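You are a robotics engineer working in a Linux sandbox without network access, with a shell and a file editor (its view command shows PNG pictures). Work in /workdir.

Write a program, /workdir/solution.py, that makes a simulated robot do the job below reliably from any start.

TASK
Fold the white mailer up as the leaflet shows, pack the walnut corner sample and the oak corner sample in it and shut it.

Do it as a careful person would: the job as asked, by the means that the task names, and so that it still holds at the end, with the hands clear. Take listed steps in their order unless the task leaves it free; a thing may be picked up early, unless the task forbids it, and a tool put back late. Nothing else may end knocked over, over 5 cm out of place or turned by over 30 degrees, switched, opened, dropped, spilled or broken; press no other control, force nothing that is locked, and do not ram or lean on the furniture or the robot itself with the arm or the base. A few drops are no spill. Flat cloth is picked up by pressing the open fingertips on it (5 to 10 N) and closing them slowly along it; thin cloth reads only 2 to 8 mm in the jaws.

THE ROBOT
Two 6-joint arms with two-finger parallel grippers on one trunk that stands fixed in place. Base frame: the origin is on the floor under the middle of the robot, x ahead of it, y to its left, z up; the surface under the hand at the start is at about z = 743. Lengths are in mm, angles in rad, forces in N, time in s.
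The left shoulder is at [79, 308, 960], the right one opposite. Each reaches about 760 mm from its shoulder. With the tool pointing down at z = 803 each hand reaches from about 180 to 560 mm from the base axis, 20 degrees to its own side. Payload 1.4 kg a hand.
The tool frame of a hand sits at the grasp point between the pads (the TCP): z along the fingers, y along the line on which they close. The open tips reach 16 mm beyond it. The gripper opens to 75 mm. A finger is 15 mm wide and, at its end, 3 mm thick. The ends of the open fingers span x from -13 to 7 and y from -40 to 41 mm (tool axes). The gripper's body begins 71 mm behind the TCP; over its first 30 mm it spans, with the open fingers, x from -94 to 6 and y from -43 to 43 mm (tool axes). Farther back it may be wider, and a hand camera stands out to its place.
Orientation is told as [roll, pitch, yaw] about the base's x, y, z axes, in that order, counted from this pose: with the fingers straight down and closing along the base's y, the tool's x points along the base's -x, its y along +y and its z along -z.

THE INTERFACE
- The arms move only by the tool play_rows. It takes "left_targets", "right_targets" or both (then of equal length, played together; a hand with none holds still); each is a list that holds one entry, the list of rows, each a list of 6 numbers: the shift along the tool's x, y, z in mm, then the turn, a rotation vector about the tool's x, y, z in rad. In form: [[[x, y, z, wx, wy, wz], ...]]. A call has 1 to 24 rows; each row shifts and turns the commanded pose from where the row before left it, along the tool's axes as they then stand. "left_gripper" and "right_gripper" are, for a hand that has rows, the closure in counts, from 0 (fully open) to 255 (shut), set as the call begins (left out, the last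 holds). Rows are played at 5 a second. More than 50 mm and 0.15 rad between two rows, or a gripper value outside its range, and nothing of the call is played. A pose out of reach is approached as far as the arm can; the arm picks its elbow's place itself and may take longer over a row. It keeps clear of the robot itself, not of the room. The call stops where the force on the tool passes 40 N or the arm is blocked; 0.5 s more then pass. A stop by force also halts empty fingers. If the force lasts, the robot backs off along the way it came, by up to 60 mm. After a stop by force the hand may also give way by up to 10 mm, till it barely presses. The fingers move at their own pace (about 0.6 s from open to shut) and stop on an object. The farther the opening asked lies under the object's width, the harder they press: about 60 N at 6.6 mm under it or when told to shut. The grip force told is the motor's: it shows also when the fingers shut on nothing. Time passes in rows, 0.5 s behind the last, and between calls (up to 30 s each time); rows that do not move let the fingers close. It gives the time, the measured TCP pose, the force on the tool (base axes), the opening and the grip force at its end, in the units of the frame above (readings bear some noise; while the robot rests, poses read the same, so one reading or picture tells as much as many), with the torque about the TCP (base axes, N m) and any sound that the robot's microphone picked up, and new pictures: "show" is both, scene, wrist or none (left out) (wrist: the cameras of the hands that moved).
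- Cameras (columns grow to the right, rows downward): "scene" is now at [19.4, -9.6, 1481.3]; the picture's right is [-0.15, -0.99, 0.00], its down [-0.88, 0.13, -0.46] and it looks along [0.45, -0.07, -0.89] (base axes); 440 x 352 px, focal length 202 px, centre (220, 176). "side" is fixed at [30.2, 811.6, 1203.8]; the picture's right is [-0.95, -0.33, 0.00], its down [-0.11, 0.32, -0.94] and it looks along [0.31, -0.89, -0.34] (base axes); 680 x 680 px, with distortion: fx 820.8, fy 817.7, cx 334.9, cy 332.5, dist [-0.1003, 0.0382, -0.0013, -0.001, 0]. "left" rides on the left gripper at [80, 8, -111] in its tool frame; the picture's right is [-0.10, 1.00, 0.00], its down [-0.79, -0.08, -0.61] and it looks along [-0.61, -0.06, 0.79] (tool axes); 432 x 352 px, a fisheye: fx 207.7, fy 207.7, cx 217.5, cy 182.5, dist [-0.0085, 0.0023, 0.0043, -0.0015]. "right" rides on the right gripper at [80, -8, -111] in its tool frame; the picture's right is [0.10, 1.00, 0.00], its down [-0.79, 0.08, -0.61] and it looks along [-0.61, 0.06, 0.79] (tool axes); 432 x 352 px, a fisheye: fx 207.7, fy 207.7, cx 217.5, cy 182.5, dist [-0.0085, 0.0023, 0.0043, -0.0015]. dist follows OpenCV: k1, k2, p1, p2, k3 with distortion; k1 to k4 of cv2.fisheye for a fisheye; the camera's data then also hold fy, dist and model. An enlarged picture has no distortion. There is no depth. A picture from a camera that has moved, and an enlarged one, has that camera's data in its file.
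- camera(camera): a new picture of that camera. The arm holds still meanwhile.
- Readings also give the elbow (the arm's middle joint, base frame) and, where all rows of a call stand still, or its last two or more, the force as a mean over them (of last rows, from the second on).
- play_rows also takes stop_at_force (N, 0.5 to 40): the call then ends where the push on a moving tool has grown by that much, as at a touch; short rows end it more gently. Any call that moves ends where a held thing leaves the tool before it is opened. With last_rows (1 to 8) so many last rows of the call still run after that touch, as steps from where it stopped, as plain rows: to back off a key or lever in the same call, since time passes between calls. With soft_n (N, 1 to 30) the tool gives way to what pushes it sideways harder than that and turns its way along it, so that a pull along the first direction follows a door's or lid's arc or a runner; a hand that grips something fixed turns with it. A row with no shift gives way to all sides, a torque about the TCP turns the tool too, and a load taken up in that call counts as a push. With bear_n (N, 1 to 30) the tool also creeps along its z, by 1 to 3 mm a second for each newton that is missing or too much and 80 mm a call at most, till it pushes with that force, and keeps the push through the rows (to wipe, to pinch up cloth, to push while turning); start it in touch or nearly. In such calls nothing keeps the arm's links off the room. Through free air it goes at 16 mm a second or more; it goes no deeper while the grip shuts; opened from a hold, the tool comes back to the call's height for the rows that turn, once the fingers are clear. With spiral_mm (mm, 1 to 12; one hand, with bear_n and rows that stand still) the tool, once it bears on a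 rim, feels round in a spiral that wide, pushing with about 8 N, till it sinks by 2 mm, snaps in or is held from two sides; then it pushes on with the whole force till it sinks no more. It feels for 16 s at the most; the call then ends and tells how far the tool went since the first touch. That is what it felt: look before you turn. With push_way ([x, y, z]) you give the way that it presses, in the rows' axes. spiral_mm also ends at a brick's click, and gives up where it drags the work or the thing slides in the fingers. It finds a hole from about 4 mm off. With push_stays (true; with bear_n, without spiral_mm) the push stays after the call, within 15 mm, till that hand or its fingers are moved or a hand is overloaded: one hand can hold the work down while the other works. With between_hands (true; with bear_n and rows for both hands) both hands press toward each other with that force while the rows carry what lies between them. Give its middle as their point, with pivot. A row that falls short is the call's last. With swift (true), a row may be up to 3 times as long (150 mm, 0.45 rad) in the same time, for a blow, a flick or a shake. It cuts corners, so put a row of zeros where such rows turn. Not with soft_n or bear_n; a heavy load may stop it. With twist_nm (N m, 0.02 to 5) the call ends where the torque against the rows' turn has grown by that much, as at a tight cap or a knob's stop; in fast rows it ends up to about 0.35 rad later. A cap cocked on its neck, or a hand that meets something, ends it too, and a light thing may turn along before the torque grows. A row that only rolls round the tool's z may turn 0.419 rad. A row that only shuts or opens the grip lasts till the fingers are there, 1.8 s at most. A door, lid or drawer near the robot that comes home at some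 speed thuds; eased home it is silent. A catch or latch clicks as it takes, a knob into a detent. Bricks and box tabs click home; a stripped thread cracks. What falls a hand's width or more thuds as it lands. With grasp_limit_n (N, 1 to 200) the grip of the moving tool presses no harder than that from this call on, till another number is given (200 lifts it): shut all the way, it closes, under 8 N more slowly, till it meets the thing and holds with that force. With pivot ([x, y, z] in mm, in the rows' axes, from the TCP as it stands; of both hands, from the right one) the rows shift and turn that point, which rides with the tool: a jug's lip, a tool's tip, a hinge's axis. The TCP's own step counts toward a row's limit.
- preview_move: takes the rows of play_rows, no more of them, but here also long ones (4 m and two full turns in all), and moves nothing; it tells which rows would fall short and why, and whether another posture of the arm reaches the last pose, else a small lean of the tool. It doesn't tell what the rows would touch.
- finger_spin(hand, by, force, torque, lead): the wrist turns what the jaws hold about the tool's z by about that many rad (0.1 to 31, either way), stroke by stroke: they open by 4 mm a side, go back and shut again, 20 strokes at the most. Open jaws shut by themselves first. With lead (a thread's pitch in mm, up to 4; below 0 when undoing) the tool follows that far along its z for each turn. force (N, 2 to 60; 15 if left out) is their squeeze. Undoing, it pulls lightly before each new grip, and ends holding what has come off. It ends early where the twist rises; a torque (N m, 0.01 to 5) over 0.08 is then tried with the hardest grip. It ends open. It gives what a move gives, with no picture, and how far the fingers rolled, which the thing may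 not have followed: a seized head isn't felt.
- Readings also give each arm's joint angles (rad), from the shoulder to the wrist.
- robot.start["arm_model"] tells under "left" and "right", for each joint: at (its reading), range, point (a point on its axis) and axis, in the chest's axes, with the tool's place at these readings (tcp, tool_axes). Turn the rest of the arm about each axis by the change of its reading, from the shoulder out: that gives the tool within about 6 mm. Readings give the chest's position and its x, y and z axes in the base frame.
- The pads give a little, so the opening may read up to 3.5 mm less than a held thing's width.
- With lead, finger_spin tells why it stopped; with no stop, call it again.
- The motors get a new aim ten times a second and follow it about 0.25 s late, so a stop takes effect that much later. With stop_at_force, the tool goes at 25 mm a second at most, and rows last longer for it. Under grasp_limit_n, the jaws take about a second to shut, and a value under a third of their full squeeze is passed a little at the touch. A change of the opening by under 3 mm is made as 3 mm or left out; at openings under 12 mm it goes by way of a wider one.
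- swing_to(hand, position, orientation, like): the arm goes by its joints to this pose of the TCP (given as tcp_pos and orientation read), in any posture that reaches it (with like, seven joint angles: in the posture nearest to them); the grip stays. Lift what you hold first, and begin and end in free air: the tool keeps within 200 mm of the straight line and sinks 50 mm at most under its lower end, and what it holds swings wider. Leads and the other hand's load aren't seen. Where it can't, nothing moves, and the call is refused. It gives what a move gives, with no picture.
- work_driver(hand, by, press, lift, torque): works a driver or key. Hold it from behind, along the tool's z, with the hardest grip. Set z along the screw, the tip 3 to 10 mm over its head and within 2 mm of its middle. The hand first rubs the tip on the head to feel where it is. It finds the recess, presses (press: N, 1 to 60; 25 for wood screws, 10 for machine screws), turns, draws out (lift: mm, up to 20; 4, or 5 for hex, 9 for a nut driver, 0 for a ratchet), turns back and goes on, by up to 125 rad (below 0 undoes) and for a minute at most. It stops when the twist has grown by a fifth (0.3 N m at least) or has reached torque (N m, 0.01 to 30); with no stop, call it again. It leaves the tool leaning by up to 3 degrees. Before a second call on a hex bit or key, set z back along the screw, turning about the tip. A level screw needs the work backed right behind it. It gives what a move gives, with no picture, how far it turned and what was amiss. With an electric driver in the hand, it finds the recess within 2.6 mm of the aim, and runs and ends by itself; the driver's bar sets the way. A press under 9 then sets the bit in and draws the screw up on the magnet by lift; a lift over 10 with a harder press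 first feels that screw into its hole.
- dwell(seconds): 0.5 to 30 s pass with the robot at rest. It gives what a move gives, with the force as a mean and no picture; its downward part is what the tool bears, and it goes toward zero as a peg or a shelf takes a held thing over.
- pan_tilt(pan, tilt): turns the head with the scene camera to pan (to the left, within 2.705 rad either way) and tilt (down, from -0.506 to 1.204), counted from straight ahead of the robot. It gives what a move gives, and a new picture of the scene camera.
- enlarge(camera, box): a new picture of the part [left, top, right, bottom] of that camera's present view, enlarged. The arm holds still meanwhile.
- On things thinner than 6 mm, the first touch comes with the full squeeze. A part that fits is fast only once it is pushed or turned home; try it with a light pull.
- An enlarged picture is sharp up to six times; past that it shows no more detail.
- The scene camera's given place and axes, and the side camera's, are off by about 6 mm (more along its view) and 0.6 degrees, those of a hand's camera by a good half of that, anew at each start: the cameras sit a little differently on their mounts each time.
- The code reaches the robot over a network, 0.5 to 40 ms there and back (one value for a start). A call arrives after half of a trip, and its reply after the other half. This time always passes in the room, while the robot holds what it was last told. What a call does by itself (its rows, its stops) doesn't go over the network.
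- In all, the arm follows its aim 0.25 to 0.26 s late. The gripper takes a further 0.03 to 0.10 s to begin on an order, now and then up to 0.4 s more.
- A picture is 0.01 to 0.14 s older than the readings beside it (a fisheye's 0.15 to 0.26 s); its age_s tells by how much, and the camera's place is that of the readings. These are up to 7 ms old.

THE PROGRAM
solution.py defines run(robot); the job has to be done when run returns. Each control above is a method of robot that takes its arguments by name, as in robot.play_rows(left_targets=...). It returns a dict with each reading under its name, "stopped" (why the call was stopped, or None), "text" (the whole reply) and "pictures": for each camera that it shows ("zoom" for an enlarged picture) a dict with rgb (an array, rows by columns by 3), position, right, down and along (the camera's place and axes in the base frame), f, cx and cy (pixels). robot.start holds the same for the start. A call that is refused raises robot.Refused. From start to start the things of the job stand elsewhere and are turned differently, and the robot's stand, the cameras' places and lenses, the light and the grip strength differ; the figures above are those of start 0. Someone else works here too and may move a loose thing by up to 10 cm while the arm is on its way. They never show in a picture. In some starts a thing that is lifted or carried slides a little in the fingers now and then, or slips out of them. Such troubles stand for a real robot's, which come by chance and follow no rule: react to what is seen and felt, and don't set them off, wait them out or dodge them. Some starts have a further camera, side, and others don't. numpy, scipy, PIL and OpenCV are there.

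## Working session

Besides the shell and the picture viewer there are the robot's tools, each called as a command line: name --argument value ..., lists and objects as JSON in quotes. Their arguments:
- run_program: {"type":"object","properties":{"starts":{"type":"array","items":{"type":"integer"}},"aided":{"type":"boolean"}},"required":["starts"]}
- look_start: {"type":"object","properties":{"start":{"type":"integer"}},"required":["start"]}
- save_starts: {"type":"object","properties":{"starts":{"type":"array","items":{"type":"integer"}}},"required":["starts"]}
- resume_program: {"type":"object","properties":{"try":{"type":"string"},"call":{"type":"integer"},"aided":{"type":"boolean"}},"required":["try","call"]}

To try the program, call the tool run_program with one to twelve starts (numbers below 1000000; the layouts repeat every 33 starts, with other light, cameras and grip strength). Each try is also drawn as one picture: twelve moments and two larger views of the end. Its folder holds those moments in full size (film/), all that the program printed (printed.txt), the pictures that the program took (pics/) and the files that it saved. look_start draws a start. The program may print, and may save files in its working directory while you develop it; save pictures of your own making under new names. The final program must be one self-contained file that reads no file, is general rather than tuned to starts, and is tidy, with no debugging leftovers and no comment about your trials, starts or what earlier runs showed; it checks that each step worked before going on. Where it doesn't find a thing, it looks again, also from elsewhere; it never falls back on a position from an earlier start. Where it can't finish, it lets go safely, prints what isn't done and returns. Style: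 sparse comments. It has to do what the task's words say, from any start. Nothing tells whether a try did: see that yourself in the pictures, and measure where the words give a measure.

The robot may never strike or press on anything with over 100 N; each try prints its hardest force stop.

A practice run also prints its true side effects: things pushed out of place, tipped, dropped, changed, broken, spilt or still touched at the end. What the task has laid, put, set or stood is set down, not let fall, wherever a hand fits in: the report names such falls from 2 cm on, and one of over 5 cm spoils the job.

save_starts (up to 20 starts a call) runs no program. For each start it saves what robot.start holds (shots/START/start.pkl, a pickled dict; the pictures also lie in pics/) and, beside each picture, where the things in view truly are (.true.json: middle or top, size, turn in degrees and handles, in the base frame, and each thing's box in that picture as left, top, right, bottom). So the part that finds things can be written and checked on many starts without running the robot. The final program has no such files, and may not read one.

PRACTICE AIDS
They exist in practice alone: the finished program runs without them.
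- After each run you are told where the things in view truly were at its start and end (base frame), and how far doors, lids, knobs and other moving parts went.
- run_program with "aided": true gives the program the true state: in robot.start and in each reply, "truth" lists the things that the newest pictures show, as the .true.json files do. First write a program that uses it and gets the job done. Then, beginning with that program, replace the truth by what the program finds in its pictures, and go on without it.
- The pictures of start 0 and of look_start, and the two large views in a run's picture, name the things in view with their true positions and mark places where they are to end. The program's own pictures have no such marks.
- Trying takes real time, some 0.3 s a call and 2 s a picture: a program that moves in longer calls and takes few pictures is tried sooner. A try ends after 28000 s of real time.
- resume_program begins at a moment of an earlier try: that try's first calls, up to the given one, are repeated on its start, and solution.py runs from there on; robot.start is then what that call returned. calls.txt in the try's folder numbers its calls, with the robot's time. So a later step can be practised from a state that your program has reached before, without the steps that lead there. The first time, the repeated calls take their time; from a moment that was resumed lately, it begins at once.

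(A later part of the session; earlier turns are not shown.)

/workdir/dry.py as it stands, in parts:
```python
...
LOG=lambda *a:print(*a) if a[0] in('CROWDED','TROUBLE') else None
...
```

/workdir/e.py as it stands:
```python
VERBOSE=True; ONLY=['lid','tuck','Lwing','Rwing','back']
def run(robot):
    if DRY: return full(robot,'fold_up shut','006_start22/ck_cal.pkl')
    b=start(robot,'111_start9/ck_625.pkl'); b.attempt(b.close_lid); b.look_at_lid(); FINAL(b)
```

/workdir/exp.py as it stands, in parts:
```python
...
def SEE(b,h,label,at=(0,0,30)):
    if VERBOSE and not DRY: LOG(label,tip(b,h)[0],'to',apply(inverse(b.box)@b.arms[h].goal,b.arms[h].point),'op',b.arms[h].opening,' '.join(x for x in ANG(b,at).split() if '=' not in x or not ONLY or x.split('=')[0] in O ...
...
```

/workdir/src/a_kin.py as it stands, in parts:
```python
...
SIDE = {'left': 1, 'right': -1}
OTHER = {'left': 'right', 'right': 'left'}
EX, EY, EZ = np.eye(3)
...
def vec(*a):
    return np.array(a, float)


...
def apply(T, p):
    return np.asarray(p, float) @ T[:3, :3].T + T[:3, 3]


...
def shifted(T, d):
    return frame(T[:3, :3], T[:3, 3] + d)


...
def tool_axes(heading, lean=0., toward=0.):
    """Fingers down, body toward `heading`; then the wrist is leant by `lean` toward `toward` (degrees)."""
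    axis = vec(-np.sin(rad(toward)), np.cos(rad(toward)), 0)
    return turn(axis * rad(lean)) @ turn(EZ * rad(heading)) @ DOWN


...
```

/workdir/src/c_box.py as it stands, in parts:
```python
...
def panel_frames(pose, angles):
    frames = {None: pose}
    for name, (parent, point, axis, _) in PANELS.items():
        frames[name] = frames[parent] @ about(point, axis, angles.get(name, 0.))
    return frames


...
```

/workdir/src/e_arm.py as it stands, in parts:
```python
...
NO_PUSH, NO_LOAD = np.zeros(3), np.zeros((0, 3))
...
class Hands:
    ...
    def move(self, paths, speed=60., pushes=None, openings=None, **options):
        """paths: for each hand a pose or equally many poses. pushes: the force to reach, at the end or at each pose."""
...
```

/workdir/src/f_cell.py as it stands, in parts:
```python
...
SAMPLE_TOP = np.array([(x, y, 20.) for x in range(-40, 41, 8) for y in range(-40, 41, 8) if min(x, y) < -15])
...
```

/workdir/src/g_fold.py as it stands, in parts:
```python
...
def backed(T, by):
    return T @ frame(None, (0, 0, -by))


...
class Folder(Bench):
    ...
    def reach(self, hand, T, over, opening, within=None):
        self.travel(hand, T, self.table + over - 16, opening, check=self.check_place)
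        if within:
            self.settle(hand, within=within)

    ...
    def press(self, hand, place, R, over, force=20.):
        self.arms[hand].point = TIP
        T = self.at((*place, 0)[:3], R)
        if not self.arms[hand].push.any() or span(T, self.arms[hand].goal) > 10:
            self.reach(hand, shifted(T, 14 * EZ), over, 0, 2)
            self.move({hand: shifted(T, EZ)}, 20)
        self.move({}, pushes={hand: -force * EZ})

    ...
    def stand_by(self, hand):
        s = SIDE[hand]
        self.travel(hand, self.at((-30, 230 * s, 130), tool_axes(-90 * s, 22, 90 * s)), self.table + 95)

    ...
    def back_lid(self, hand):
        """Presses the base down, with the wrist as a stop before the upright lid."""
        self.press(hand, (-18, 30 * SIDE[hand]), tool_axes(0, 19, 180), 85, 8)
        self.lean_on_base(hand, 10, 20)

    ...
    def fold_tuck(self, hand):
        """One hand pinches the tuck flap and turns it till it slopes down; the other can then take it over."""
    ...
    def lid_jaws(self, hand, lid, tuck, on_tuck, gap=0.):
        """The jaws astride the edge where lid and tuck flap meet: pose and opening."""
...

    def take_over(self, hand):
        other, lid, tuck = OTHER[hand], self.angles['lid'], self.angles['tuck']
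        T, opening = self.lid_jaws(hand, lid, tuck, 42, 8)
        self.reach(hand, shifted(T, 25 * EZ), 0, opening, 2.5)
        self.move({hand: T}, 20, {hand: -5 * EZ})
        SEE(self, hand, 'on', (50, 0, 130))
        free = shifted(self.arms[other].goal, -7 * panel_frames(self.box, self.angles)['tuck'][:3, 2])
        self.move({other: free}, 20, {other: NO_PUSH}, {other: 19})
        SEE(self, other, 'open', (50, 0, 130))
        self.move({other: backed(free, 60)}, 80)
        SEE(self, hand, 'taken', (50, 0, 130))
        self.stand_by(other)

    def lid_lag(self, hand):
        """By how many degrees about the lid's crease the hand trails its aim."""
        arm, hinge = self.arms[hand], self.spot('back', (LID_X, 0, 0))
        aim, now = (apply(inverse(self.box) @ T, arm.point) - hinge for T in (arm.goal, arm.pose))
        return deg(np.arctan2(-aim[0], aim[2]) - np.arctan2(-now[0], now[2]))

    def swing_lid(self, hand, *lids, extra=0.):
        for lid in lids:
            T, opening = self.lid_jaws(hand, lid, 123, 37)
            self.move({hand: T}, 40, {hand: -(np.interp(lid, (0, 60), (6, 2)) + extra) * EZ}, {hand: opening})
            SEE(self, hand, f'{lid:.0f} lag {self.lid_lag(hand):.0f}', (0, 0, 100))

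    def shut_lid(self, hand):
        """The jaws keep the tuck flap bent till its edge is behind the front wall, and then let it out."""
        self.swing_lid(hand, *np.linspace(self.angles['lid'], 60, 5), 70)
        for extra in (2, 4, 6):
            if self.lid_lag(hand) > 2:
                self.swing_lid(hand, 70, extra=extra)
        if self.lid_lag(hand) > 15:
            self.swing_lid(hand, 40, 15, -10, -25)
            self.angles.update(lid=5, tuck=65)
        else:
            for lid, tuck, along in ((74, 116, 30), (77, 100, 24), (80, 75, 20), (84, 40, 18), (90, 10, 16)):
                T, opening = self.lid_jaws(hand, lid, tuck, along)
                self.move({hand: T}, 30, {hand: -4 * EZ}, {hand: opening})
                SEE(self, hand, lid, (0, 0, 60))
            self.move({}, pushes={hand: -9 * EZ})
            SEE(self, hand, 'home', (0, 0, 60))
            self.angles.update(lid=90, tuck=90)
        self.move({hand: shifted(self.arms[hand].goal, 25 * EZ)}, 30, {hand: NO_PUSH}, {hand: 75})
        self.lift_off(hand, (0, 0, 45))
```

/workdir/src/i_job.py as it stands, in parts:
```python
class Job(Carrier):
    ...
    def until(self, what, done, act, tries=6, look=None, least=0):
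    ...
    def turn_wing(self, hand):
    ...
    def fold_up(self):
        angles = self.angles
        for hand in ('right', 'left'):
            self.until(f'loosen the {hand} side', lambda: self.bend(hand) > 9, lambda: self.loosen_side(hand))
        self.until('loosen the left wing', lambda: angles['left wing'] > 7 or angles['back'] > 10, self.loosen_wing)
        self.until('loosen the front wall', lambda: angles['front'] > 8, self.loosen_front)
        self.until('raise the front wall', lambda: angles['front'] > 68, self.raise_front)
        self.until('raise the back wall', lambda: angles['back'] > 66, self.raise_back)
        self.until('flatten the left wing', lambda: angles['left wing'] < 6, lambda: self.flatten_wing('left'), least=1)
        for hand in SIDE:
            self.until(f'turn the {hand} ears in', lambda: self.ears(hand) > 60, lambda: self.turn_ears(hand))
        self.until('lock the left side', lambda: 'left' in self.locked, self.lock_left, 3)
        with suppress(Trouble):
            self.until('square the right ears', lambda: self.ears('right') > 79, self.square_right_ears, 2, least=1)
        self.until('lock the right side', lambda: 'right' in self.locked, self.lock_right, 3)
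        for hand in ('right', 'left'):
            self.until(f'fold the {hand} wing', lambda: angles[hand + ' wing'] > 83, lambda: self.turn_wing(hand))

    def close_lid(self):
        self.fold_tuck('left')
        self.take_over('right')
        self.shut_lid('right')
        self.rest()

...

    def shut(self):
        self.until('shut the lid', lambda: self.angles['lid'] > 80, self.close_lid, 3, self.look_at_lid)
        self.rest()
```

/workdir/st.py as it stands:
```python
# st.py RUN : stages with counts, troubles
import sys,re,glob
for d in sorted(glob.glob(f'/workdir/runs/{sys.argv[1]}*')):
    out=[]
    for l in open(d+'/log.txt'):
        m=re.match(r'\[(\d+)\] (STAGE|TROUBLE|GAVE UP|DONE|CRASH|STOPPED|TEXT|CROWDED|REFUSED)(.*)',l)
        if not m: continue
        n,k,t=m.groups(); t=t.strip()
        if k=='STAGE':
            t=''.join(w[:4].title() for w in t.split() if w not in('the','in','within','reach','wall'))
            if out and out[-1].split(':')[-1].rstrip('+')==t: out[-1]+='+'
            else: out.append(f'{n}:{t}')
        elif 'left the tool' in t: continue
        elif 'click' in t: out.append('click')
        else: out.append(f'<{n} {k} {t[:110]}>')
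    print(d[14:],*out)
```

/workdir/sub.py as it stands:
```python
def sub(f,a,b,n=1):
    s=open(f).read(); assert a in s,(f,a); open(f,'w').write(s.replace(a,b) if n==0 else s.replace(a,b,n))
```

```bash
cd /workdir && cat > p1.py <<'EOF'
from sub import sub
g,f,h,i='src/g_fold.py','src/f_cell.py','src/h_carry.py','src/i_job.py'
sub(g,"""        self.press(hand, (-18, 30 * SIDE[hand]), tool_axes(0, 19, 180), 85, 8)
""","""        place = vec(-18, 30 * SIDE[hand], 20)
        covered = any(cKDTree(apply(pose, SAMPLE_TOP)).query(apply(self.box, place))[0] < 12 for pose in self.samples)
        self.press(hand, place * (1, 1, covered), tool_axes(0, 19, 180), 85, 8)
""")
sub(g,"""    def take_over(self, hand):
        other, lid, tuck = OTHER[hand], self.angles['lid'], self.angles['tuck']
        T, opening = self.lid_jaws(hand, lid, tuck, 42, 8)
        self.reach(hand, shifted(T, 25 * EZ), 0, opening, 2.5)
        self.move({hand: T}, 20, {hand: -5 * EZ})
        SEE(self, hand, 'on', (50, 0, 130))
        free = shifted(self.arms[other].goal, -7 * panel_frames(self.box, self.angles)['tuck'][:3, 2])
        self.move({other: free}, 20, {other: NO_PUSH}, {other: 19})
        SEE(self, other, 'open', (50, 0, 130))
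        self.move({other: backed(free, 60)}, 80)
        SEE(self, hand, 'taken', (50, 0, 130))
        self.stand_by(other)
""","""    def straddle_lid(self, hand):
        T, opening = self.lid_jaws(hand, self.angles['lid'], self.angles['tuck'], 42, 8)
        self.reach(hand, shifted(T, 25 * EZ), 0, opening, 2.5)
        self.move({hand: T}, 20, {hand: -5 * EZ})
        SEE(self, hand, 'on', (50, 0, 130))

    def free_tuck(self, hand):
        free = shifted(self.arms[hand].goal, -7 * panel_frames(self.box, self.angles)['tuck'][:3, 2])
        self.move({hand: free}, 20, {hand: NO_PUSH}, {hand: 19})
        self.move({hand: backed(free, 60)}, 80)
        self.stand_by(hand)
""")
sub(g,"""    def swing_lid(self, hand, *lids, extra=0.):
        for lid in lids:
            T, opening = self.lid_jaws(hand, lid, 123, 37)
            self.move({hand: T}, 40, {hand: -(np.interp(lid, (0, 60), (6, 2)) + extra) * EZ}, {hand: opening})
            SEE(self, hand, f'{lid:.0f} lag {self.lid_lag(hand):.0f}', (0, 0, 100))
""","""    def swing_lid(self, hand, lid, extra=0.):
        T, opening = self.lid_jaws(hand, lid, 123, 37)
        self.move({hand: T}, 40, {hand: -(np.interp(lid, (0, 60), (6, 2)) + extra) * EZ}, {hand: opening})
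        LOG('lid', lid, self.lid_lag(hand))
        SEE(self, hand, f'{lid:.0f}', (0, 0, 100))

    def lower_lid(self, hand):
        \"\"\"The jaws keep the tuck flap bent till its edge is behind the front wall. False if the lid catches.\"\"\"
        for lid in (*np.linspace(self.angles['lid'], 60, 5), 70):
            self.swing_lid(hand, lid)
            if self.lid_lag(hand) > 25:
                return False
        for extra in (2, 4, 6):
            if self.lid_lag(hand) > 2:
                self.swing_lid(hand, 70, extra)
        return self.lid_lag(hand) < 15
""")
sub(g,"""        \"\"\"The jaws keep the tuck flap bent till its edge is behind the front wall, and then let it out.\"\"\"
        self.swing_lid(hand, *np.linspace(self.angles['lid'], 60, 5), 70)
        for extra in (2, 4, 6):
            if self.lid_lag(hand) > 2:
                self.swing_lid(hand, 70, extra=extra)
        if self.lid_lag(hand) > 15:
            self.swing_lid(hand, 40, 15, -10, -25)
            self.angles.update(lid=5, tuck=65)
        else:
""","""        if self.lower_lid(hand):
""")
sub(g,"""            self.angles.update(lid=90, tuck=90)
""","""            self.angles.update(lid=90, tuck=90)
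        else:
            for lid in (40, 20, 8):
                self.swing_lid(hand, lid)
            self.angles.update(lid=15, tuck=70)
""")
sub(i,"""        self.fold_tuck('left')
        self.take_over('right')
""","""        if self.angles['lid'] + self.angles['tuck'] < 100:
            self.fold_tuck('left')
            self.straddle_lid('right')
            self.free_tuck('left')
        else:
            self.straddle_lid('right')
""")
sub(i,"""        for hand in ('right', 'left'):
            self.until(f'fold the {hand} wing', lambda: angles[hand + ' wing'] > 83, lambda: self.turn_wing(hand))
""","""        self.fold_wings(83)

    def fold_wings(self, least):
        for hand in ('right', 'left'):
            self.until(f'fold the {hand} wing', lambda: self.angles[hand + ' wing'] > least, lambda: self.turn_wing(hand))
""")
sub(i,"""    def shut(self):
""","""    def shut(self):
        self.fold_wings(80)
""")
EOF
python3 p1.py; cp e_full.py e.py; ./go.sh
```

```text
CMD slab 21 left ['run:2395', 'full:2375', 'fold_up:2141', 'until:1952', 'attempt:1937', 'lock_left:2098', 'roll_side:1490']
TIGHT ['close_lid:2153', 'fold_tuck:1585', 'pinch:1408'] left relax [-2. -4.  1.] gap 331 [ 68.  73. 223.]
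TIGHT ['attempt:1937', 'close_lid:2153', 'fold_tuck:1587'] left relax [-2.  3.  0.] gap 329 [ 21.  73. 181.]
dry ok
```

run_program --starts '[9,11,14,15,16,17]' --aided true

```text
start 9: the program ran to its end; ended at 1317 s after 773 calls; force stops 1, the hardest at 40 N; side effects: none; picture: runs/117_start9/film.png
truly, at the start (base frame, mm): white mailer middle [387.0, -180.0, 744.0], turned -107.0 degrees; walnut corner sample middle [680.0, -23.0, 753.0], turned -30.0 degrees; white mailer inside top [391.0, -181.0, 746.0], turned -107.0 degrees; oak corner sample middle [428.0, -482.0, 753.0], turned 68.0 degrees; white mailer right outer wall middle [346.0, -313.0, 744.0], turned to 0.0 degrees (shut 90.0, open 0.0); white mailer right wall top middle [336.0, -347.0, 744.0], turned to -0.0 degrees (shut 90.0, open 0.0); white mailer right inner wall middle [326.0, -379.0, 744.0], turned to -0.0 degrees (shut 90.0, open 0.0); white mailer right front ear middle [255.0, -280.0, 744.0], turned to -0.0 degrees (shut 90.0, open 0.0); white mailer right back ear middle [440.0, -337.0, 744.0], turned to 0.0 degrees (shut 90.0, open 0.0); packing work board middle [468.0, -309.0, 738.0], turned -107.0 degrees; white mailer front wall middle [294.0, -151.0, 744.0], turned to 0.0 degrees (shut 90.0, open 0.0); white mailer back wall middle [481.0, -209.0, 744.0], turned to 0.0 degrees (shut 90.0, open 0.0); white mailer right lid wing middle [539.0, -353.0, 744.0], turned to 0.0 degrees (shut 90.0, open 0.0); white mailer lid middle [573.0, -237.0, 744.0], turned to -0.0 degrees (shut 90.0, open 0.0); shirt mount middle [557.0, 440.0, 742.0], turned -104.0 degrees; white mailer left outer wall middle [429.0, -46.0, 744.0], turned to 0.0 degrees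 (shut 90.0, open 0.0)
truly, at the end (base frame, mm): white mailer middle [432.0, -14.0, 744.0], turned -91.0 degrees; walnut corner sample middle [435.0, -43.0, 756.0], turned -1.0 degrees; white mailer inside top [436.0, -14.0, 746.0], turned -91.0 degrees; oak corner sample middle [439.0, 4.0, 756.0], turned 178.0 degrees; mailer leaflet middle [539.0, -650.0, 876.0], turned -107.0 degrees; white mailer left wall top middle [435.0, 91.0, 807.0], turned to 92.7 degrees (shut 90.0, open 0.0); white mailer left front ear middle [398.0, 92.0, 775.0], turned to 89.6 degrees (shut 90.0, open 0.0); shirt mount middle [557.0, 440.0, 742.0], turned -104.0 degrees; white mailer left outer wall middle [435.0, 95.0, 776.0], turned to 89.6 degrees (shut 90.0, open 0.0); packing work board middle [469.0, -309.0, 738.0], turned -107.0 degrees; white mailer left inner wall middle [435.0, 87.0, 776.0], turned to 86.6 degrees (shut 90.0, open 0.0); white mailer left lid wing middle [435.0, 83.0, 781.0], turned to 89.1 degrees (shut 90.0, open 0.0); white mailer left back ear middle [471.0, 90.0, 774.0], turned to 89.6 degrees (shut 90.0, open 0.0)
truly, parts that move: white mailer right outer wall turns from 90 (shut) to 0 (open) degrees: 0 at the start, -0.1 to 90.5 on the way, 89.6 at the end; white mailer right wall top turns from 90 (shut) to 0 (open) degrees: -0 at the start, -0 to 99.2 on the way, 91.8 at the end; white mailer right inner wall turns from 90 (shut) to 0 (open) degrees: -0 at the start, -0 to 113.4 on the way, 87.5 at the end; white mailer right front ear turns from 90 (shut) to 0 (open) degrees: -0 at the start, -6.4 to 160.7 on the way, 89.6 at the end; white mailer right back ear turns from 90 (shut) to 0 (open) degrees: 0 at the start, -9.8 to 164 on the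 way, 89.6 at the end; white mailer front wall turns from 90 (shut) to 0 (open) degrees: 0 at the start, 0 to 137.9 on the way, 89.2 at the end; white mailer back wall turns from 90 (shut) to 0 (open) degrees: 0 at the start, 0 to 91.2 on the way, 90.6 at the end; white mailer right lid wing turns from 90 (shut) to 0 (open) degrees: 0 at the start, 0 to 172 on the way, 90.7 at the end

start 11: the program ran to its end; ended at 1454 s after 885 calls; force stops 0; side effects: none; picture: runs/117_start11/film.png
truly, at the start (base frame, mm): white mailer middle [345.0, -38.0, 751.0], turned -95.0 degrees; walnut corner sample middle [519.0, 238.0, 759.0], turned -71.0 degrees; white mailer inside top [349.0, -38.0, 752.0], turned -95.0 degrees; oak corner sample middle [381.0, -440.0, 759.0], turned -103.0 degrees; white mailer right outer wall middle [333.0, -177.0, 751.0], turned to 0.0 degrees (shut 90.0, open 0.0); white mailer right front ear middle [237.0, -164.0, 751.0], turned to -0.0 degrees (shut 90.0, open 0.0); white mailer right wall top middle [330.0, -212.0, 751.0], turned to -0.0 degrees (shut 90.0, open 0.0); white mailer right inner wall middle [327.0, -246.0, 751.0], turned to -0.0 degrees (shut 90.0, open 0.0); white mailer right back ear middle [430.0, -181.0, 751.0], turned to 0.0 degrees (shut 90.0, open 0.0); white mailer front wall middle [248.0, -29.0, 751.0], turned to 0.0 degrees (shut 90.0, open 0.0); shirt mount middle [443.0, 605.0, 748.0], turned -98.0 degrees; packing work board middle [451.0, -148.0, 745.0], turned -95.0 degrees; white mailer back wall middle [443.0, -47.0, 751.0], turned to 0.0 degrees (shut 90.0, open 0.0); white mailer left inner wall middle [363.0, 170.0, 751.0], turned to -0.0 degrees (shut 90.0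, open 0.0); white mailer right lid wing middle [530.0, -175.0, 751.0], turned to 0.0 degrees (shut 90.0, open 0.0); white mailer left wall top middle [360.0, 136.0, 751.0], turned to -0.0 degrees (shut 90.0, open 0.0)
truly, at the end (base frame, mm): white mailer middle [380.0, 0.0, 751.0], turned -92.0 degrees; walnut corner sample middle [384.0, -20.0, 762.0], turned 88.0 degrees; white mailer inside top [384.0, 0.0, 752.0], turned -92.0 degrees; oak corner sample middle [386.0, 20.0, 762.0], turned -92.0 degrees; shirt mount middle [443.0, 605.0, 748.0], turned -98.0 degrees; mailer leaflet middle [593.0, -466.0, 882.0], turned -95.0 degrees; white mailer left wall top middle [384.0, 106.0, 814.0], turned to 92.0 degrees (shut 90.0, open 0.0); white mailer left front ear middle [347.0, 107.0, 781.0], turned to 89.6 degrees (shut 90.0, open 0.0); white mailer left outer wall middle [384.0, 109.0, 783.0], turned to 89.6 degrees (shut 90.0, open 0.0); white mailer left inner wall middle [384.0, 102.0, 783.0], turned to 87.4 degrees (shut 90.0, open 0.0); white mailer left lid wing middle [384.0, 98.0, 788.0], turned to 89.1 degrees (shut 90.0, open 0.0); white mailer left back ear middle [421.0, 104.0, 781.0], turned to 89.6 degrees (shut 90.0, open 0.0); white mailer right wall top middle [376.0, -105.0, 814.0], turned to 92.7 degrees (shut 90.0, open 0.0); white mailer right front ear middle [339.0, -103.0, 781.0], turned to 89.6 degrees (shut 90.0, open 0.0); white mailer right outer wall middle [376.0, -108.0, 783.0], turned to 89.6 degrees (shut 90.0, open 0.0); white mailer right inner wall middle [376.0, -101.0, 782.0], turned to 86.7 degrees (shut 90.0, open 0.0)
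truly, parts that move: white mailer right outer wall turns from 90 (shut) to 0 (open) degrees: 0 at the start, -0.1 to 90.5 on the way, 89.6 at the end; white mailer right front ear turns from 90 (shut) to 0 (open) degrees: -0 at the start, -6.8 to 154.7 on the way, 89.6 at the end; white mailer right wall top turns from 90 (shut) to 0 (open) degrees: -0 at the start, -0 to 98.9 on the way, 92.7 at the end; white mailer right inner wall turns from 90 (shut) to 0 (open) degrees: -0 at the start, -0 to 110.7 on the way, 86.7 at the end; white mailer right back ear turns from 90 (shut) to 0 (open) degrees: 0 at the start, -10.6 to 165.6 on the way, 89.6 at the end; white mailer front wall turns from 90 (shut) to 0 (open) degrees: 0 at the start, 0 to 138.1 on the way, 89.2 at the end; white mailer back wall turns from 90 (shut) to 0 (open) degrees: 0 at the start, 0 to 92 on the way, 90.6 at the end; white mailer left inner wall turns from 90 (shut) to 0 (open) degrees: -0 at the start, -0 to 116.4 on the way, 87.4 at the end

start 14: the program ran to its end; ended at 1305 s after 820 calls; force stops 0; side effects: none; picture: runs/117_start14/film.png
truly, at the start (base frame, mm): white mailer middle [509.0, -100.0, 749.0], turned 137.0 degrees; walnut corner sample middle [743.0, 106.0, 757.0], turned -171.0 degrees; white mailer inside top [507.0, -103.0, 750.0], turned 137.0 degrees; oak corner sample middle [358.0, -462.0, 757.0], turned 102.0 degrees; white mailer right lid wing middle [287.0, -159.0, 749.0], turned to 0.0 degrees (shut 90.0, open 0.0); white mailer right back ear middle [345.0, -77.0, 749.0], turned to 0.0 degrees (shut 90.0, open 0.0); white mailer lid middle [376.0, -241.0, 749.0], turned to 0.0 degrees (shut 90.0, open 0.0);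 white mailer tuck flap middle [312.0, -308.0, 749.0], turned to -0.0 degrees (shut 90.0, open 0.0); white mailer back wall middle [442.0, -171.0, 749.0], turned to -0.0 degrees (shut 90.0, open 0.0); white mailer right outer wall middle [408.0, -3.0, 749.0], turned to 0.0 degrees (shut 90.0, open 0.0); packing work board middle [481.0, -242.0, 743.0], turned -101.0 degrees; white mailer right wall top middle [382.0, 20.0, 749.0], turned to -0.0 degrees (shut 90.0, open 0.0); white mailer right inner wall middle [357.0, 44.0, 749.0], turned to -0.0 degrees (shut 90.0, open 0.0); white mailer left lid wing middle [462.0, -325.0, 749.0], turned to 0.0 degrees (shut 90.0, open 0.0); white mailer left back ear middle [541.0, -263.0, 749.0], turned to 0.0 degrees (shut 90.0, open 0.0); shirt mount middle [561.0, 552.0, 746.0], turned -103.0 degrees
truly, at the end (base frame, mm): white mailer middle [403.0, -4.0, 749.0], turned -98.0 degrees; walnut corner sample middle [405.0, 12.0, 760.0], turned -98.0 degrees; white mailer inside top [407.0, -5.0, 750.0], turned -98.0 degrees; oak corner sample middle [405.0, -27.0, 760.0], turned 83.0 degrees; mailer leaflet middle [588.0, -574.0, 880.0], turned -101.0 degrees; white mailer left front ear middle [381.0, 105.0, 779.0], turned to 89.6 degrees (shut 90.0, open 0.0); white mailer left wall top middle [418.0, 100.0, 812.0], turned to 91.2 degrees (shut 90.0, open 0.0); white mailer left outer wall middle [418.0, 103.0, 780.0], turned to 89.6 degrees (shut 90.0, open 0.0); white mailer left lid wing middle [417.0, 92.0, 786.0], turned to 89.1 degrees (shut 90.0, open 0.0); white mailer left inner wall middle [417.0, 96.0, 780.0], turned to 88.1 degrees (shut 90.0, open 0.0); white mailer left back ear middle [454.0, 95.0, 779.0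], turned to 89.6 degrees (shut 90.0, open 0.0); shirt mount middle [561.0, 552.0, 746.0], turned -103.0 degrees; packing work board middle [482.0, -242.0, 743.0], turned -101.0 degrees; white mailer front wall middle [337.0, 5.0, 780.0], turned to 89.2 degrees (shut 90.0, open 0.0); white mailer tuck flap middle [340.0, 5.0, 779.0], turned to 88.1 degrees (shut 90.0, open 0.0)
truly, parts that move: white mailer right lid wing turns from 90 (shut) to 0 (open) degrees: 0 at the start, 0 to 172 on the way, 89.9 at the end; white mailer right back ear turns from 90 (shut) to 0 (open) degrees: 0 at the start, -11.1 to 164.3 on the way, 89.6 at the end; white mailer lid turns from 90 (shut) to 0 (open) degrees: 0 at the start, -6.4 to 91.5 on the way, 91.5 at the end; white mailer tuck flap turns from 90 (shut) to 0 (open) degrees: -0 at the start, -0.3 to 125.4 on the way, 88.1 at the end; white mailer back wall turns from 90 (shut) to 0 (open) degrees: -0 at the start, -0 to 91.2 on the way, 90.6 at the end; white mailer right outer wall turns from 90 (shut) to 0 (open) degrees: 0 at the start, -0.1 to 90.4 on the way, 89.6 at the end; white mailer right wall top turns from 90 (shut) to 0 (open) degrees: -0 at the start, -0 to 98.6 on the way, 92.5 at the end; white mailer right inner wall turns from 90 (shut) to 0 (open) degrees: -0 at the start, -0 to 112.1 on the way, 86.8 at the end

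start 15: the program ran to its end; ended at 501 s after 304 calls; force stops 0; side effects: none; picture: runs/117_start15/film.png
truly, at the start (base frame, mm): white mailer middle [369.0, 23.0, 748.0], turned -88.0 degrees; walnut corner sample middle [553.0, 374.0, 757.0], turned -133.0 degrees; white mailer inside top [373.0, 23.0, 750.0], turned -88.0 degrees; oak corner sample middle [460.0, -357.0, 757.0], turned 8.0 degrees; white mailer left outer wall middle [363.0, 163.0, 748.0], turned to 0.0 degrees (shut 90.0, open 0.0); white mailer left front ear middle [267.0, 154.0, 748.0], turned to -0.0 degrees (shut 90.0, open 0.0); white mailer left wall top middle [362.0, 198.0, 748.0], turned to -0.0 degrees (shut 90.0, open 0.0); white mailer left inner wall middle [360.0, 232.0, 748.0], turned to -0.0 degrees (shut 90.0, open 0.0); white mailer left back ear middle [460.0, 162.0, 748.0], turned to 0.0 degrees (shut 90.0, open 0.0); white mailer front wall middle [271.0, 19.0, 748.0], turned to 0.0 degrees (shut 90.0, open 0.0); white mailer back wall middle [467.0, 27.0, 748.0], turned to 0.0 degrees (shut 90.0, open 0.0); white mailer left lid wing middle [560.0, 152.0, 748.0], turned to 0.0 degrees (shut 90.0, open 0.0); white mailer right inner wall middle [377.0, -186.0, 748.0], turned to -0.0 degrees (shut 90.0, open 0.0); white mailer right front ear middle [278.0, -116.0, 748.0], turned to -0.0 degrees (shut 90.0, open 0.0); white mailer lid middle [563.0, 31.0, 748.0], turned to -0.0 degrees (shut 90.0, open 0.0); white mailer right outer wall middle [375.0, -117.0, 748.0], turned to 0.0 degrees (shut 90.0, open 0.0)
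truly, at the end (base frame, mm): white mailer middle [400.0, 13.0, 748.0], turned -89.0 degrees; walnut corner sample middle [553.0, 374.0, 757.0], turned -133.0 degrees; white mailer inside top [404.0, 13.0, 750.0], turned -89.0 degrees; oak corner sample middle [461.0, -450.0, 757.0], turned 1.0 degrees; white mailer left front ear middle [300.0, 146.0, 748.0], turned to 0.0 degrees (shut 90.0, open 0.0); white mailer front wall middle [302.0, 11.0, 748.0], turned to 0.0 degrees (shut 90.0, open 0.0); white mailer left outer wall middle [396.0, 153.0, 749.0], turned to 0.0 degrees (shut 90.0, open 0.0); white mailer left wall top middle [395.0, 188.0, 749.0], turned to -0.4 degrees (shut 90.0, open 0.0); white mailer left inner wall middle [394.0, 221.0, 757.0], turned to 16.3 degrees (shut 90.0, open 0.0); white mailer left back ear middle [493.0, 151.0, 749.0], turned to 0.1 degrees (shut 90.0, open 0.0); white mailer back wall middle [498.0, 16.0, 748.0], turned to -0.0 degrees (shut 90.0, open 0.0); white mailer right front ear middle [307.0, -124.0, 749.0], turned to 0.0 degrees (shut 90.0, open 0.0); white mailer right outer wall middle [403.0, -127.0, 749.0], turned to 0.0 degrees (shut 90.0, open 0.0); packing work board middle [488.0, -72.0, 742.0], turned -88.0 degrees; white mailer right wall top middle [404.0, -161.0, 749.0], turned to -0.3 degrees (shut 90.0, open 0.0); white mailer left lid wing middle [593.0, 138.0, 753.0], turned to 11.6 degrees (shut 90.0, open 0.0)
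truly, parts that move: white mailer left outer wall turns from 90 (shut) to 0 (open) degrees: 0 at the start, -0.1 to 0.1 on the way, 0 at the end; white mailer left front ear turns from 90 (shut) to 0 (open) degrees: -0 at the start, -0 to -0 on the way, 0 at the end; white mailer left wall top turns from 90 (shut) to 0 (open) degrees: -0 at the start, -0.4 to 1.5 on the way, -0.4 at the end; white mailer left inner wall turns from 90 (shut) to 0 (open) degrees: -0 at the start, -0 to 43 on the way, 16.3 at the end; white mailer left back ear turns from 90 (shut) to 0 (open) degrees: 0 at the start, 0 to 0.1 on the way, 0.1 at the end; white mailer front wall turns from 90 (shut) to 0 (open) degrees: 0 at the start, 0 to 0.3 on the way, 0 at the end; white mailer back wall turns from 90 (shut) to 0 (open) degrees: 0 at the start, 0 to 0 on the way, -0 at the end; white mailer left lid wing turns from 90 (shut) to 0 (open) degrees: 0 at the start, 0 to 34.9 on the way, 11.6 at the end

start 16: the program ran to its end; ended at 1280 s after 786 calls; force stops 0; side effects: none; picture: runs/117_start16/film.png
truly, at the start (base frame, mm): white mailer middle [332.0, 10.0, 750.0], turned -74.0 degrees; walnut corner sample middle [512.0, 373.0, 759.0], turned 2.0 degrees; white mailer inside top [336.0, 11.0, 752.0], turned -74.0 degrees; oak corner sample middle [510.0, -295.0, 759.0], turned 146.0 degrees; white mailer right front ear middle [276.0, -147.0, 750.0], turned to -0.0 degrees (shut 90.0, open 0.0); white mailer right outer wall middle [371.0, -125.0, 750.0], turned to 0.0 degrees (shut 90.0, open 0.0); white mailer right wall top middle [380.0, -158.0, 750.0], turned to -0.0 degrees (shut 90.0, open 0.0); white mailer front wall middle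 [238.0, -17.0, 750.0], turned to 0.0 degrees (shut 90.0, open 0.0); white mailer right inner wall middle [390.0, -191.0, 750.0], turned to -0.0 degrees (shut 90.0, open 0.0); white mailer right back ear middle [462.0, -93.0, 750.0], turned to 0.0 degrees (shut 90.0, open 0.0); packing work board middle [470.0, -55.0, 744.0], turned -74.0 degrees; white mailer back wall middle [426.0, 37.0, 750.0], turned to 0.0 degrees (shut 90.0, open 0.0); white mailer left front ear middle [202.0, 113.0, 750.0], turned to -0.0 degrees (shut 90.0, open 0.0); white mailer left outer wall middle [293.0, 144.0, 750.0], turned to 0.0 degrees (shut 90.0, open 0.0); white mailer right lid wing middle [554.0, -52.0, 750.0], turned to 0.0 degrees (shut 90.0, open 0.0); white mailer lid middle [519.0, 63.0, 750.0], turned to -0.0 degrees (shut 90.0, open 0.0)
truly, at the end (base frame, mm): white mailer middle [398.0, 61.0, 750.0], turned -91.0 degrees; walnut corner sample middle [400.0, 37.0, 762.0], turned 1.0 degrees; white mailer inside top [402.0, 61.0, 752.0], turned -91.0 degrees; oak corner sample middle [401.0, 81.0, 762.0], turned -179.0 degrees; shirt mount middle [196.0, 695.0, 748.0], turned -78.0 degrees; white mailer left wall top middle [399.0, 167.0, 813.0], turned to 92.4 degrees (shut 90.0, open 0.0); white mailer left front ear middle [362.0, 167.0, 781.0], turned to 89.6 degrees (shut 90.0, open 0.0); white mailer left outer wall middle [399.0, 170.0, 782.0], turned to 89.6 degrees (shut 90.0, open 0.0); white mailer left inner wall middle [399.0, 163.0, 782.0], turned to 86.9 degrees (shut 90.0, open 0.0); white mailer left lid wing middle [399.0, 158.0, 787.0], turned to 90.2 degrees (shut 90.0, open 0.0); white mailer left back ear middle [435.0, 166.0, 780.0], turned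 to 89.6 degrees (shut 90.0, open 0.0); white mailer front wall middle [331.0, 62.0, 782.0], turned to 89.2 degrees (shut 90.0, open 0.0)
truly, parts that move: white mailer right front ear turns from 90 (shut) to 0 (open) degrees: -0 at the start, -7.4 to 158 on the way, 89.6 at the end; white mailer right outer wall turns from 90 (shut) to 0 (open) degrees: 0 at the start, -0.1 to 90.5 on the way, 89.6 at the end; white mailer right wall top turns from 90 (shut) to 0 (open) degrees: -0 at the start, -0 to 99.1 on the way, 91.5 at the end; white mailer front wall turns from 90 (shut) to 0 (open) degrees: 0 at the start, 0 to 138.4 on the way, 89.2 at the end; white mailer right inner wall turns from 90 (shut) to 0 (open) degrees: -0 at the start, -0 to 113.7 on the way, 87.8 at the end; white mailer right back ear turns from 90 (shut) to 0 (open) degrees: 0 at the start, -11.1 to 163.6 on the way, 89.6 at the end; white mailer back wall turns from 90 (shut) to 0 (open) degrees: 0 at the start, 0 to 91.2 on the way, 90.6 at the end; white mailer left front ear turns from 90 (shut) to 0 (open) degrees: -0 at the start, -7.4 to 113.9 on the way, 89.6 at the end

start 17: the program ran to its end; ended at 1196 s after 742 calls; force stops 0; side effects: walnut corner sample was let fall 5 cm into its place; picture: runs/117_start17/film.png
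truly, at the start (base frame, mm): white mailer middle [315.0, -117.0, 750.0], turned -98.0 degrees; walnut corner sample middle [472.0, 144.0, 759.0], turned 0.0 degrees; white mailer inside top [319.0, -118.0, 752.0], turned -98.0 degrees; oak corner sample middle [357.0, -484.0, 759.0], turned -166.0 degrees; white mailer right outer wall middle [296.0, -256.0, 750.0], turned to 0.0 degrees (shut 90.0, open 0.0); white mailer right wall top middle [291.0, -290.0, 750.0], turned to -0.0 degrees (shut 90.0, open 0.0); white mailer left front ear middle [238.0, 30.0, 750.0], turned to -0.0 degrees (shut 90.0, open 0.0); white mailer right inner wall middle [286.0, -324.0, 750.0], turned to -0.0 degrees (shut 90.0, open 0.0); white mailer left outer wall middle [334.0, 21.0, 750.0], turned to 0.0 degrees (shut 90.0, open 0.0); white mailer left wall top middle [339.0, 56.0, 750.0], turned to -0.0 degrees (shut 90.0, open 0.0); white mailer right back ear middle [392.0, -264.0, 750.0], turned to 0.0 degrees (shut 90.0, open 0.0); white mailer right front ear middle [201.0, -237.0, 750.0], turned to -0.0 degrees (shut 90.0, open 0.0); white mailer left inner wall middle [344.0, 90.0, 750.0], turned to -0.0 degrees (shut 90.0, open 0.0); white mailer front wall middle [218.0, -104.0, 750.0], turned to 0.0 degrees (shut 90.0, open 0.0); packing work board middle [415.0, -232.0, 744.0], turned -98.0 degrees; white mailer left back ear middle [430.0, 3.0, 750.0], turned to 0.0 degrees (shut 90.0, open 0.0)
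truly, at the end (base frame, mm): white mailer middle [379.0, -91.0, 750.0], turned -100.0 degrees; walnut corner sample middle [176.0, -577.0, 789.0], turned 14.0 degrees; white mailer inside top [383.0, -91.0, 752.0], turned -100.0 degrees; oak corner sample middle [391.0, -72.0, 762.0], turned 173.0 degrees; white mailer right lid wing middle [409.0, -194.0, 881.0], turned to 90.9 degrees (shut 90.0, open 0.0); mailer leaflet middle [542.0, -558.0, 882.0], turned -98.0 degrees; white mailer right wall top middle [362.0, -194.0, 813.0], turned to 92.8 degrees (shut 90.0, open 0.0); white mailer right outer wall middle [361.0, -198.0, 782.0], turned to 89.6 degrees (shut 90.0, open 0.0); white mailer right back ear middle [398.0, -200.0, 781.0], turned to 89.6 degrees (shut 90.0, open 0.0); white mailer right inner wall middle [362.0, -191.0, 782.0], turned to 86.6 degrees (shut 90.0, open 0.0); white mailer right front ear middle [325.0, -188.0, 781.0], turned to 89.6 degrees (shut 90.0, open 0.0); packing work board middle [416.0, -232.0, 744.0], turned -98.0 degrees; white mailer left lid wing middle [441.0, -3.0, 881.0], turned to 90.7 degrees (shut 90.0, open 0.0); white mailer left wall top middle [397.0, 13.0, 813.0], turned to 92.5 degrees (shut 90.0, open 0.0); white mailer left front ear middle [360.0, 19.0, 781.0], turned to 89.6 degrees (shut 90.0, open 0.0); white mailer left outer wall middle [397.0, 16.0, 782.0], turned to 89.6 degrees (shut 90.0, open 0.0)
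truly, parts that move: white mailer right outer wall turns from 90 (shut) to 0 (open) degrees: 0 at the start, -0.1 to 90.5 on the way, 89.6 at the end; white mailer right wall top turns from 90 (shut) to 0 (open) degrees: -0 at the start, -0.5 to 100.3 on the way, 92.8 at the end; white mailer left front ear turns from 90 (shut) to 0 (open) degrees: -0 at the start, -6.1 to 114.1 on the way, 89.6 at the end; white mailer right inner wall turns from 90 (shut) to 0 (open) degrees: -0 at the start, -0 to 107.7 on the way, 86.6 at the end; white mailer left outer wall turns from 90 (shut) to 0 (open) degrees: 0 at the start, -0.1 to 90.5 on the way, 89.6 at the end; white mailer left wall top turns from 90 (shut) to 0 (open) degrees: -0 at the start, -0 to 98.3 on the way, 92.5 at the end; white mailer right back ear turns from 90 (shut) to 0 (open) degrees: 0 at the start, -6.8 to 165.9 on the way, 89.6 at the end; white mailer right front ear turns from 90 (shut) to 0 (open) degrees: -0 at the start, -6.1 to 156 on the way, 89.6 at the end
```

```bash
cd /workdir; python3 st.py 117
```

```text
117_start11 55:PutSampAsid+ 107:SlidMail+ 206:LoosRighSide 222:LoosLeftSide 238:LoosLeftWing 253:LoosFron 272:RaisFron 299:RaisBack 337:FlatLeftWing 357:TurnLeftEars 376:TurnRighEars 403:LockLeftSide click 541:LockLeftSide click 623:SquaRighEars 646:LockRighSide click 691:FoldRighWing <709 TEXT the left forearm leant on something, up to 8 N> <711 TEXT the left forearm leant on something, up to 7 N> 722:FoldLeftWing <739 TEXT the right forearm leant on something, up to 7 N> <741 TEXT the right forearm leant on something, up to 11 N> <742 TEXT the right forearm leant on something, up to 7 N> 758:PackSamp <781 TEXT right hand out of reach, approached as far as the arm can: row 1 (row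 1: the arm can't take that pose from thi> <781 TROUBLE a move was cut short ['pack:1826', 'set_down:1731', 'grip:893', '_spy_send:2361', 'send:840']> 790:PackSamp <810 TEXT right hand out of reach, approached as far as the arm can: row 1 (row 1: the arm can't take that pose from thi> <810 TROUBLE a move was cut short ['pack:1826', 'set_down:1731', 'grip:893', '_spy_send:2361', 'send:840']> 818:FoldRighWing <836 TEXT the left forearm leant on something, up to 8 N> 846:ShutLid <885 DONE >
117_start14 55:PutSampAsid+ <95 TROUBLE a move was cut short ['<lambda>:1997', 'park:1784', 'shift_sample:1760', 'travel:935', 'move:875', '_spy_send:> 101:PutSampAsid 126:SlidMail+++ 282:LoosRighSide 301:LoosLeftSide 317:LoosLeftWing 333:LoosFron 350:RaisFron 373:RaisBack 417:FlatLeftWing 435:TurnLeftEars 454:TurnRighEars 481:LockLeftSide click 548:SquaRighEars 569:LockRighSide click 617:FoldRighWing <636 TEXT the left forearm leant on something, up to 4 N> <637 TEXT the left forearm leant on something, up to 9 N> <638 TEXT the left forearm leant on something, up to 14 N> <639 TEXT the left forearm leant on something, up to 8 N> 649:FoldRighWing <666 TEXT the left forearm leant on something, up to 6 N> <667 TEXT the left forearm leant on something, up to 9 N> <668 TEXT the left forearm leant on something, up to 4 N> 678:FoldLeftWing <697 TEXT the right forearm leant on something, up to 6 N> <698 TEXT the right forearm leant on something, up to 7 N> <699 TEXT the right forearm leant on something, up to 4 N> 715:PackSamp+ 782:ShutLid <820 DONE >
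117_start15 55:PutSampAsid 82:SlidMail 153:LoosRighSide 169:LoosLeftSide 186:LoosLeftWing 202:LoosFron+++++ <304 GAVE UP could not loosen the front wall>
117_start16 55:PutSampAsid+ 105:SlidMail+ 204:LoosRighSide 221:LoosLeftSide 236:LoosLeftWing 252:LoosFron++ 304:RaisFron 328:RaisBack <339 CROWDED left 3236.14 ['raise_back', 'slip_under_lid', 'reach']> 366:FlatLeftWing 384:TurnLeftEars 403:TurnRighEars 432:LockLeftSide click 502:SquaRighEars 526:LockRighSide click 574:FoldRighWing <591 TEXT the left forearm leant on something, up to 5 N> <592 TEXT the left forearm leant on something, up to 8 N> <594 TEXT the left forearm leant on something, up to 9 N> <595 TEXT the left forearm leant on something, up to 7 N> 605:FoldRighWing <621 TEXT the left forearm leant on something, up to 8 N> <622 TEXT the left forearm leant on something, up to 12 N> <623 TEXT the left forearm leant on something, up to 7 N> <624 TEXT the left forearm leant on something, up to 4 N> 633:FoldLeftWing <668 TEXT the right forearm leant on something, up to 7 N> <670 TEXT the right forearm leant on something, up to 9 N> <671 TEXT the right forearm leant on something, up to 6 N> <672 TEXT the right forearm leant on something, up to 6 N> 687:PackSamp+ 748:ShutLid <786 DONE >
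117_start17 55:PutSampAsid+ 115:SlidMail+ <193 CROWDED right 1239.46 ['arrange', 'tune_arms', 'calibrate']> <194 TEXT the right forearm leant on something, up to 8 N> <195 TEXT the right forearm leant on something, up to 7 N> 213:LoosRighSide 232:LoosLeftSide 249:LoosLeftWing 267:LoosFron 285:RaisFron 310:RaisBack 345:FlatLeftWing 366:TurnLeftEars 385:TurnRighEars 413:LockLeftSide click 481:SquaRighEars 505:LockRighSide <517 TEXT the right forearm leant on something, up to 7 N> <519 TEXT the right forearm leant on something, up to 5 N> <520 TEXT the right forearm leant on something, up to 5 N> <522 TEXT the right forearm leant on something, up to 7 N> <525 STOPPED stopped in row 3 (right hand): the arm was blocked (forearm on somethi [-0.8, -0.4, 5.4] [0.6, -4.4, -1.9]> <525 TEXT the right forearm leant on something, up to 12 N> <525 TROUBLE a move was cut short ['lock_right:2114', 'straddle_side:1483', 'move:875', '_spy_send:2361', 'send:840']> <526 TEXT the right forearm leant on something, up to 7 N> <527 TEXT the right forearm leant on something, up to 7 N> <528 TEXT the right forearm leant on something, up to 6 N> <529 STOPPED stopped in row 4 (right hand): the arm was blocked; the commanded pose [-1.0, -0.8, -0.5] [0.3, -6.2, -0.9]> <529 TEXT the right forearm leant on something, up to 15 N> <530 TEXT the right forearm leant on something, up to 6 N> <531 TEXT the right forearm leant on something, up to 6 N> <532 TEXT the right forearm leant on something, up to 6 N> 533:LockRighSide <541 TEXT the right forearm leant on something, up to 5 N> click 579:FoldRighWing <598 TEXT the left forearm leant on something, up to 6 N> <599 TEXT the left forearm leant on something, up to 9 N> <600 TEXT the left forearm leant on something, up to 15 N> <601 TEXT the left forearm leant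 on something, up to 9 N> 611:FoldRighWing <629 TEXT the left forearm leant on something, up to 10 N> <630 TEXT the left forearm leant on something, up to 8 N> 641:FoldLeftWing <660 TEXT the right forearm leant on something, up to 7 N> <662 TEXT the right forearm leant on something, up to 7 N> 681:PackSamp+ <724 TROUBLE a move was cut short ['pack:1822', 'travel:935', 'move:875', '_spy_send:2361', 'send:840']> <742 GAVE UP a sample was not found>
117_start9 55:PutSampAsid 85:SlidMail 160:LoosRighSide 177:LoosLeftSide 195:LoosLeftWing 213:LoosFron 231:RaisFron 255:RaisBack <275 STOPPED stopped in row 8 (left hand): the force on the tool passed its limit a [-10.6, -1.1, 1.6] [0.0, -0.9, 4.4]> <275 TROUBLE a move was cut short ['raise_back:2047', 'slip_under_lid:1370', 'move:875', '_spy_send:2361', 'send:840']> 282:RaisBack <312 TROUBLE the lid was not lifted ['raise_back:2054']> 319:RaisBack <348 TROUBLE the lid was not lifted ['raise_back:2054']> 355:RaisBack 395:FlatLeftWing 417:TurnLeftEars 436:TurnRighEars 465:LockLeftSide click 538:SquaRighEars 560:LockRighSide click 606:FoldRighWing <626 TEXT the left forearm leant on something, up to 8 N> <628 TEXT the left forearm leant on something, up to 8 N> <629 TEXT the left forearm leant on something, up to 6 N> <630 TEXT the left forearm leant on something, up to 4 N> 639:FoldLeftWing <656 TEXT the right forearm leant on something, up to 8 N> <657 TEXT the right forearm leant on something, up to 11 N> <658 TEXT the right forearm leant on something, up to 9 N> 674:PackSamp+ 735:ShutLid <773 DONE >
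```

```bash
cd /workdir && cat st.py; echo; grep -A14 -m1 "STAGE loosen the front" runs/117_start15/log.txt | cut -c1-100 | paste - - - - - - ; for s in 9 11 14 16 17; do awk '/STAGE loosen the front/,/STAGE raise the front/' runs/117_start$s/log.txt | grep -v STAGE | cut -c7-60 | paste - - - - -; done; grep -h "FINAL\|\] lid" runs/117_*/log.txt | cut -c7- | tr '\n' ';'
```

```text
# st.py RUN : stages with counts, troubles
import sys,re,glob
for d in sorted(glob.glob(f'/workdir/runs/{sys.argv[1]}*')):
    out=[]
    for l in open(d+'/log.txt'):
        m=re.match(r'\[(\d+)\] (STAGE|TROUBLE|GAVE UP|DONE|CRASH|STOPPED|TEXT|CROWDED|REFUSED)(.*)',l)
        if not m: continue
        n,k,t=m.groups(); t=t.strip()
        if k=='STAGE':
            t=''.join(w[:4].title() for w in t.split() if w not in('the','in','within','reach','wall'))
            if out and out[-1].split(':')[-1].rstrip('+')==t: out[-1]+='+'
            else: out.append(f'{n}:{t}')
        elif 'left the tool' in t: continue
        elif 'click' in t: out.append('click')
        else: out.append(f'<{n} {k} {t[:110]}>')
    print(d[14:],*out)

[202] STAGE loosen the front wall	[212] toe 5.55	[213] toe 0.91	[215] pry [-6.4  4.  -3.6] 65.6 10.4	[216] tilted 39.2	[220] look (1,0,-0) q95 front=2 Linner=15
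[220] STAGE loosen the front wall	[231] toe 4.41	[232] toe 0.22	[234] pry [-7.2  3.4 -3.8] 65.6 10.2	[235] tilted 35.9	[239] look (1,0,-0) q93 front=2
[239] STAGE loosen the front wall	[248] toe 4.81	[249] toe 0.09			
toe 0.21	toe 0.21	pry [-2.   3.2 -2.6] 67.1 11.8	tilted 65.0	look (-0,0,-0) q96 front=14
toe 2.28	toe 1.38	pry [-4.4  3.1 -0.6] 66.3 10.4	tilted 64.7	look (-1,0,0) q93 front=14 Linner=19
toe 0.75	toe 0.75	pry [-2.5  2.4 -2.2] 68.2 6.6	tilted 62.8	look (0,0,-0) q95 front=13 !Linner=15
toe 3.13	toe 1.86	pry [-4.3  2.9 -0.3] 65.1 6.6	tilted 36.3	look (1,-0,-0) q94 front=4
toe 2.95	toe 1.94	pry [-3.5  2.3 -0.3] 64.7 6.5	tilted 35.6	look (1,0,-0) q95 front=4
toe 2.34	toe 1.4	pry [-3.9  0.4 -0.4] 66.0 11.2	tilted 59.8	look (2,0,-0) q94
toe 0.63	toe 0.63	pry [-4.6  2.9 -2.3] 65.7 11.4	tilted 61.6	look (0,-0,-0) q94
lid 8.0 -7.51;lid 21.0 -4.17;lid 34.0 -1.01;lid 47.0 -0.23;lid 60.0 -6.62;lid 70 -6.75;FINAL back wall=90.6@31 right lid wing=94.8@37 left lid wing=89.1@37 lid=91.5@60 tuck flap=88.1@30 wal@11 oak@11;lid 8.0 -7.92;lid 21.0 -1.19;lid 34.0 3.16;lid 47.0 6.88;lid 60.0 -1.93;lid 70 -3.29;FINAL right lid wing=89.9@37 lid=91.5@60 tuck flap=88.1@30 back wall=90.6@31 left lid wing=89.1@37 wal@11 oak@11;FINAL back wall=-0.0@0 left lid wing=11.6@5 lid=0.0@0 tuck flap=0.1@1 right lid wing=0.0@1 wal@9 oak@9;lid 8.0 -6.96;lid 21.0 -2.55;lid 34.0 1.0;lid 47.0 2.74;lid 60.0 -5.06;lid 70 -5.1;FINAL back wall=90.6@32 right lid wing=91.3@37 lid=91.5@61 left lid wing=90.2@37 tuck flap=88.1@31 wal@12 oak@12;FINAL back wall=89.1@32 right lid wing=90.9@131 lid=-1.3@128 left lid wing=90.7@131 tuck flap=0.1@221 wal@39 oak@12;lid 8.0 -3.87;lid 21.0 0.06;lid 34.0 4.08;lid 47.0 5.42;lid 60.0 -2.65;lid 70 -5.0;FINAL back wall=90.6@32 right lid wing=90.7@37 lid=91.5@61 left lid wing=89.1@37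 tuck flap=88.1@31 wal@12 oak@12;
```

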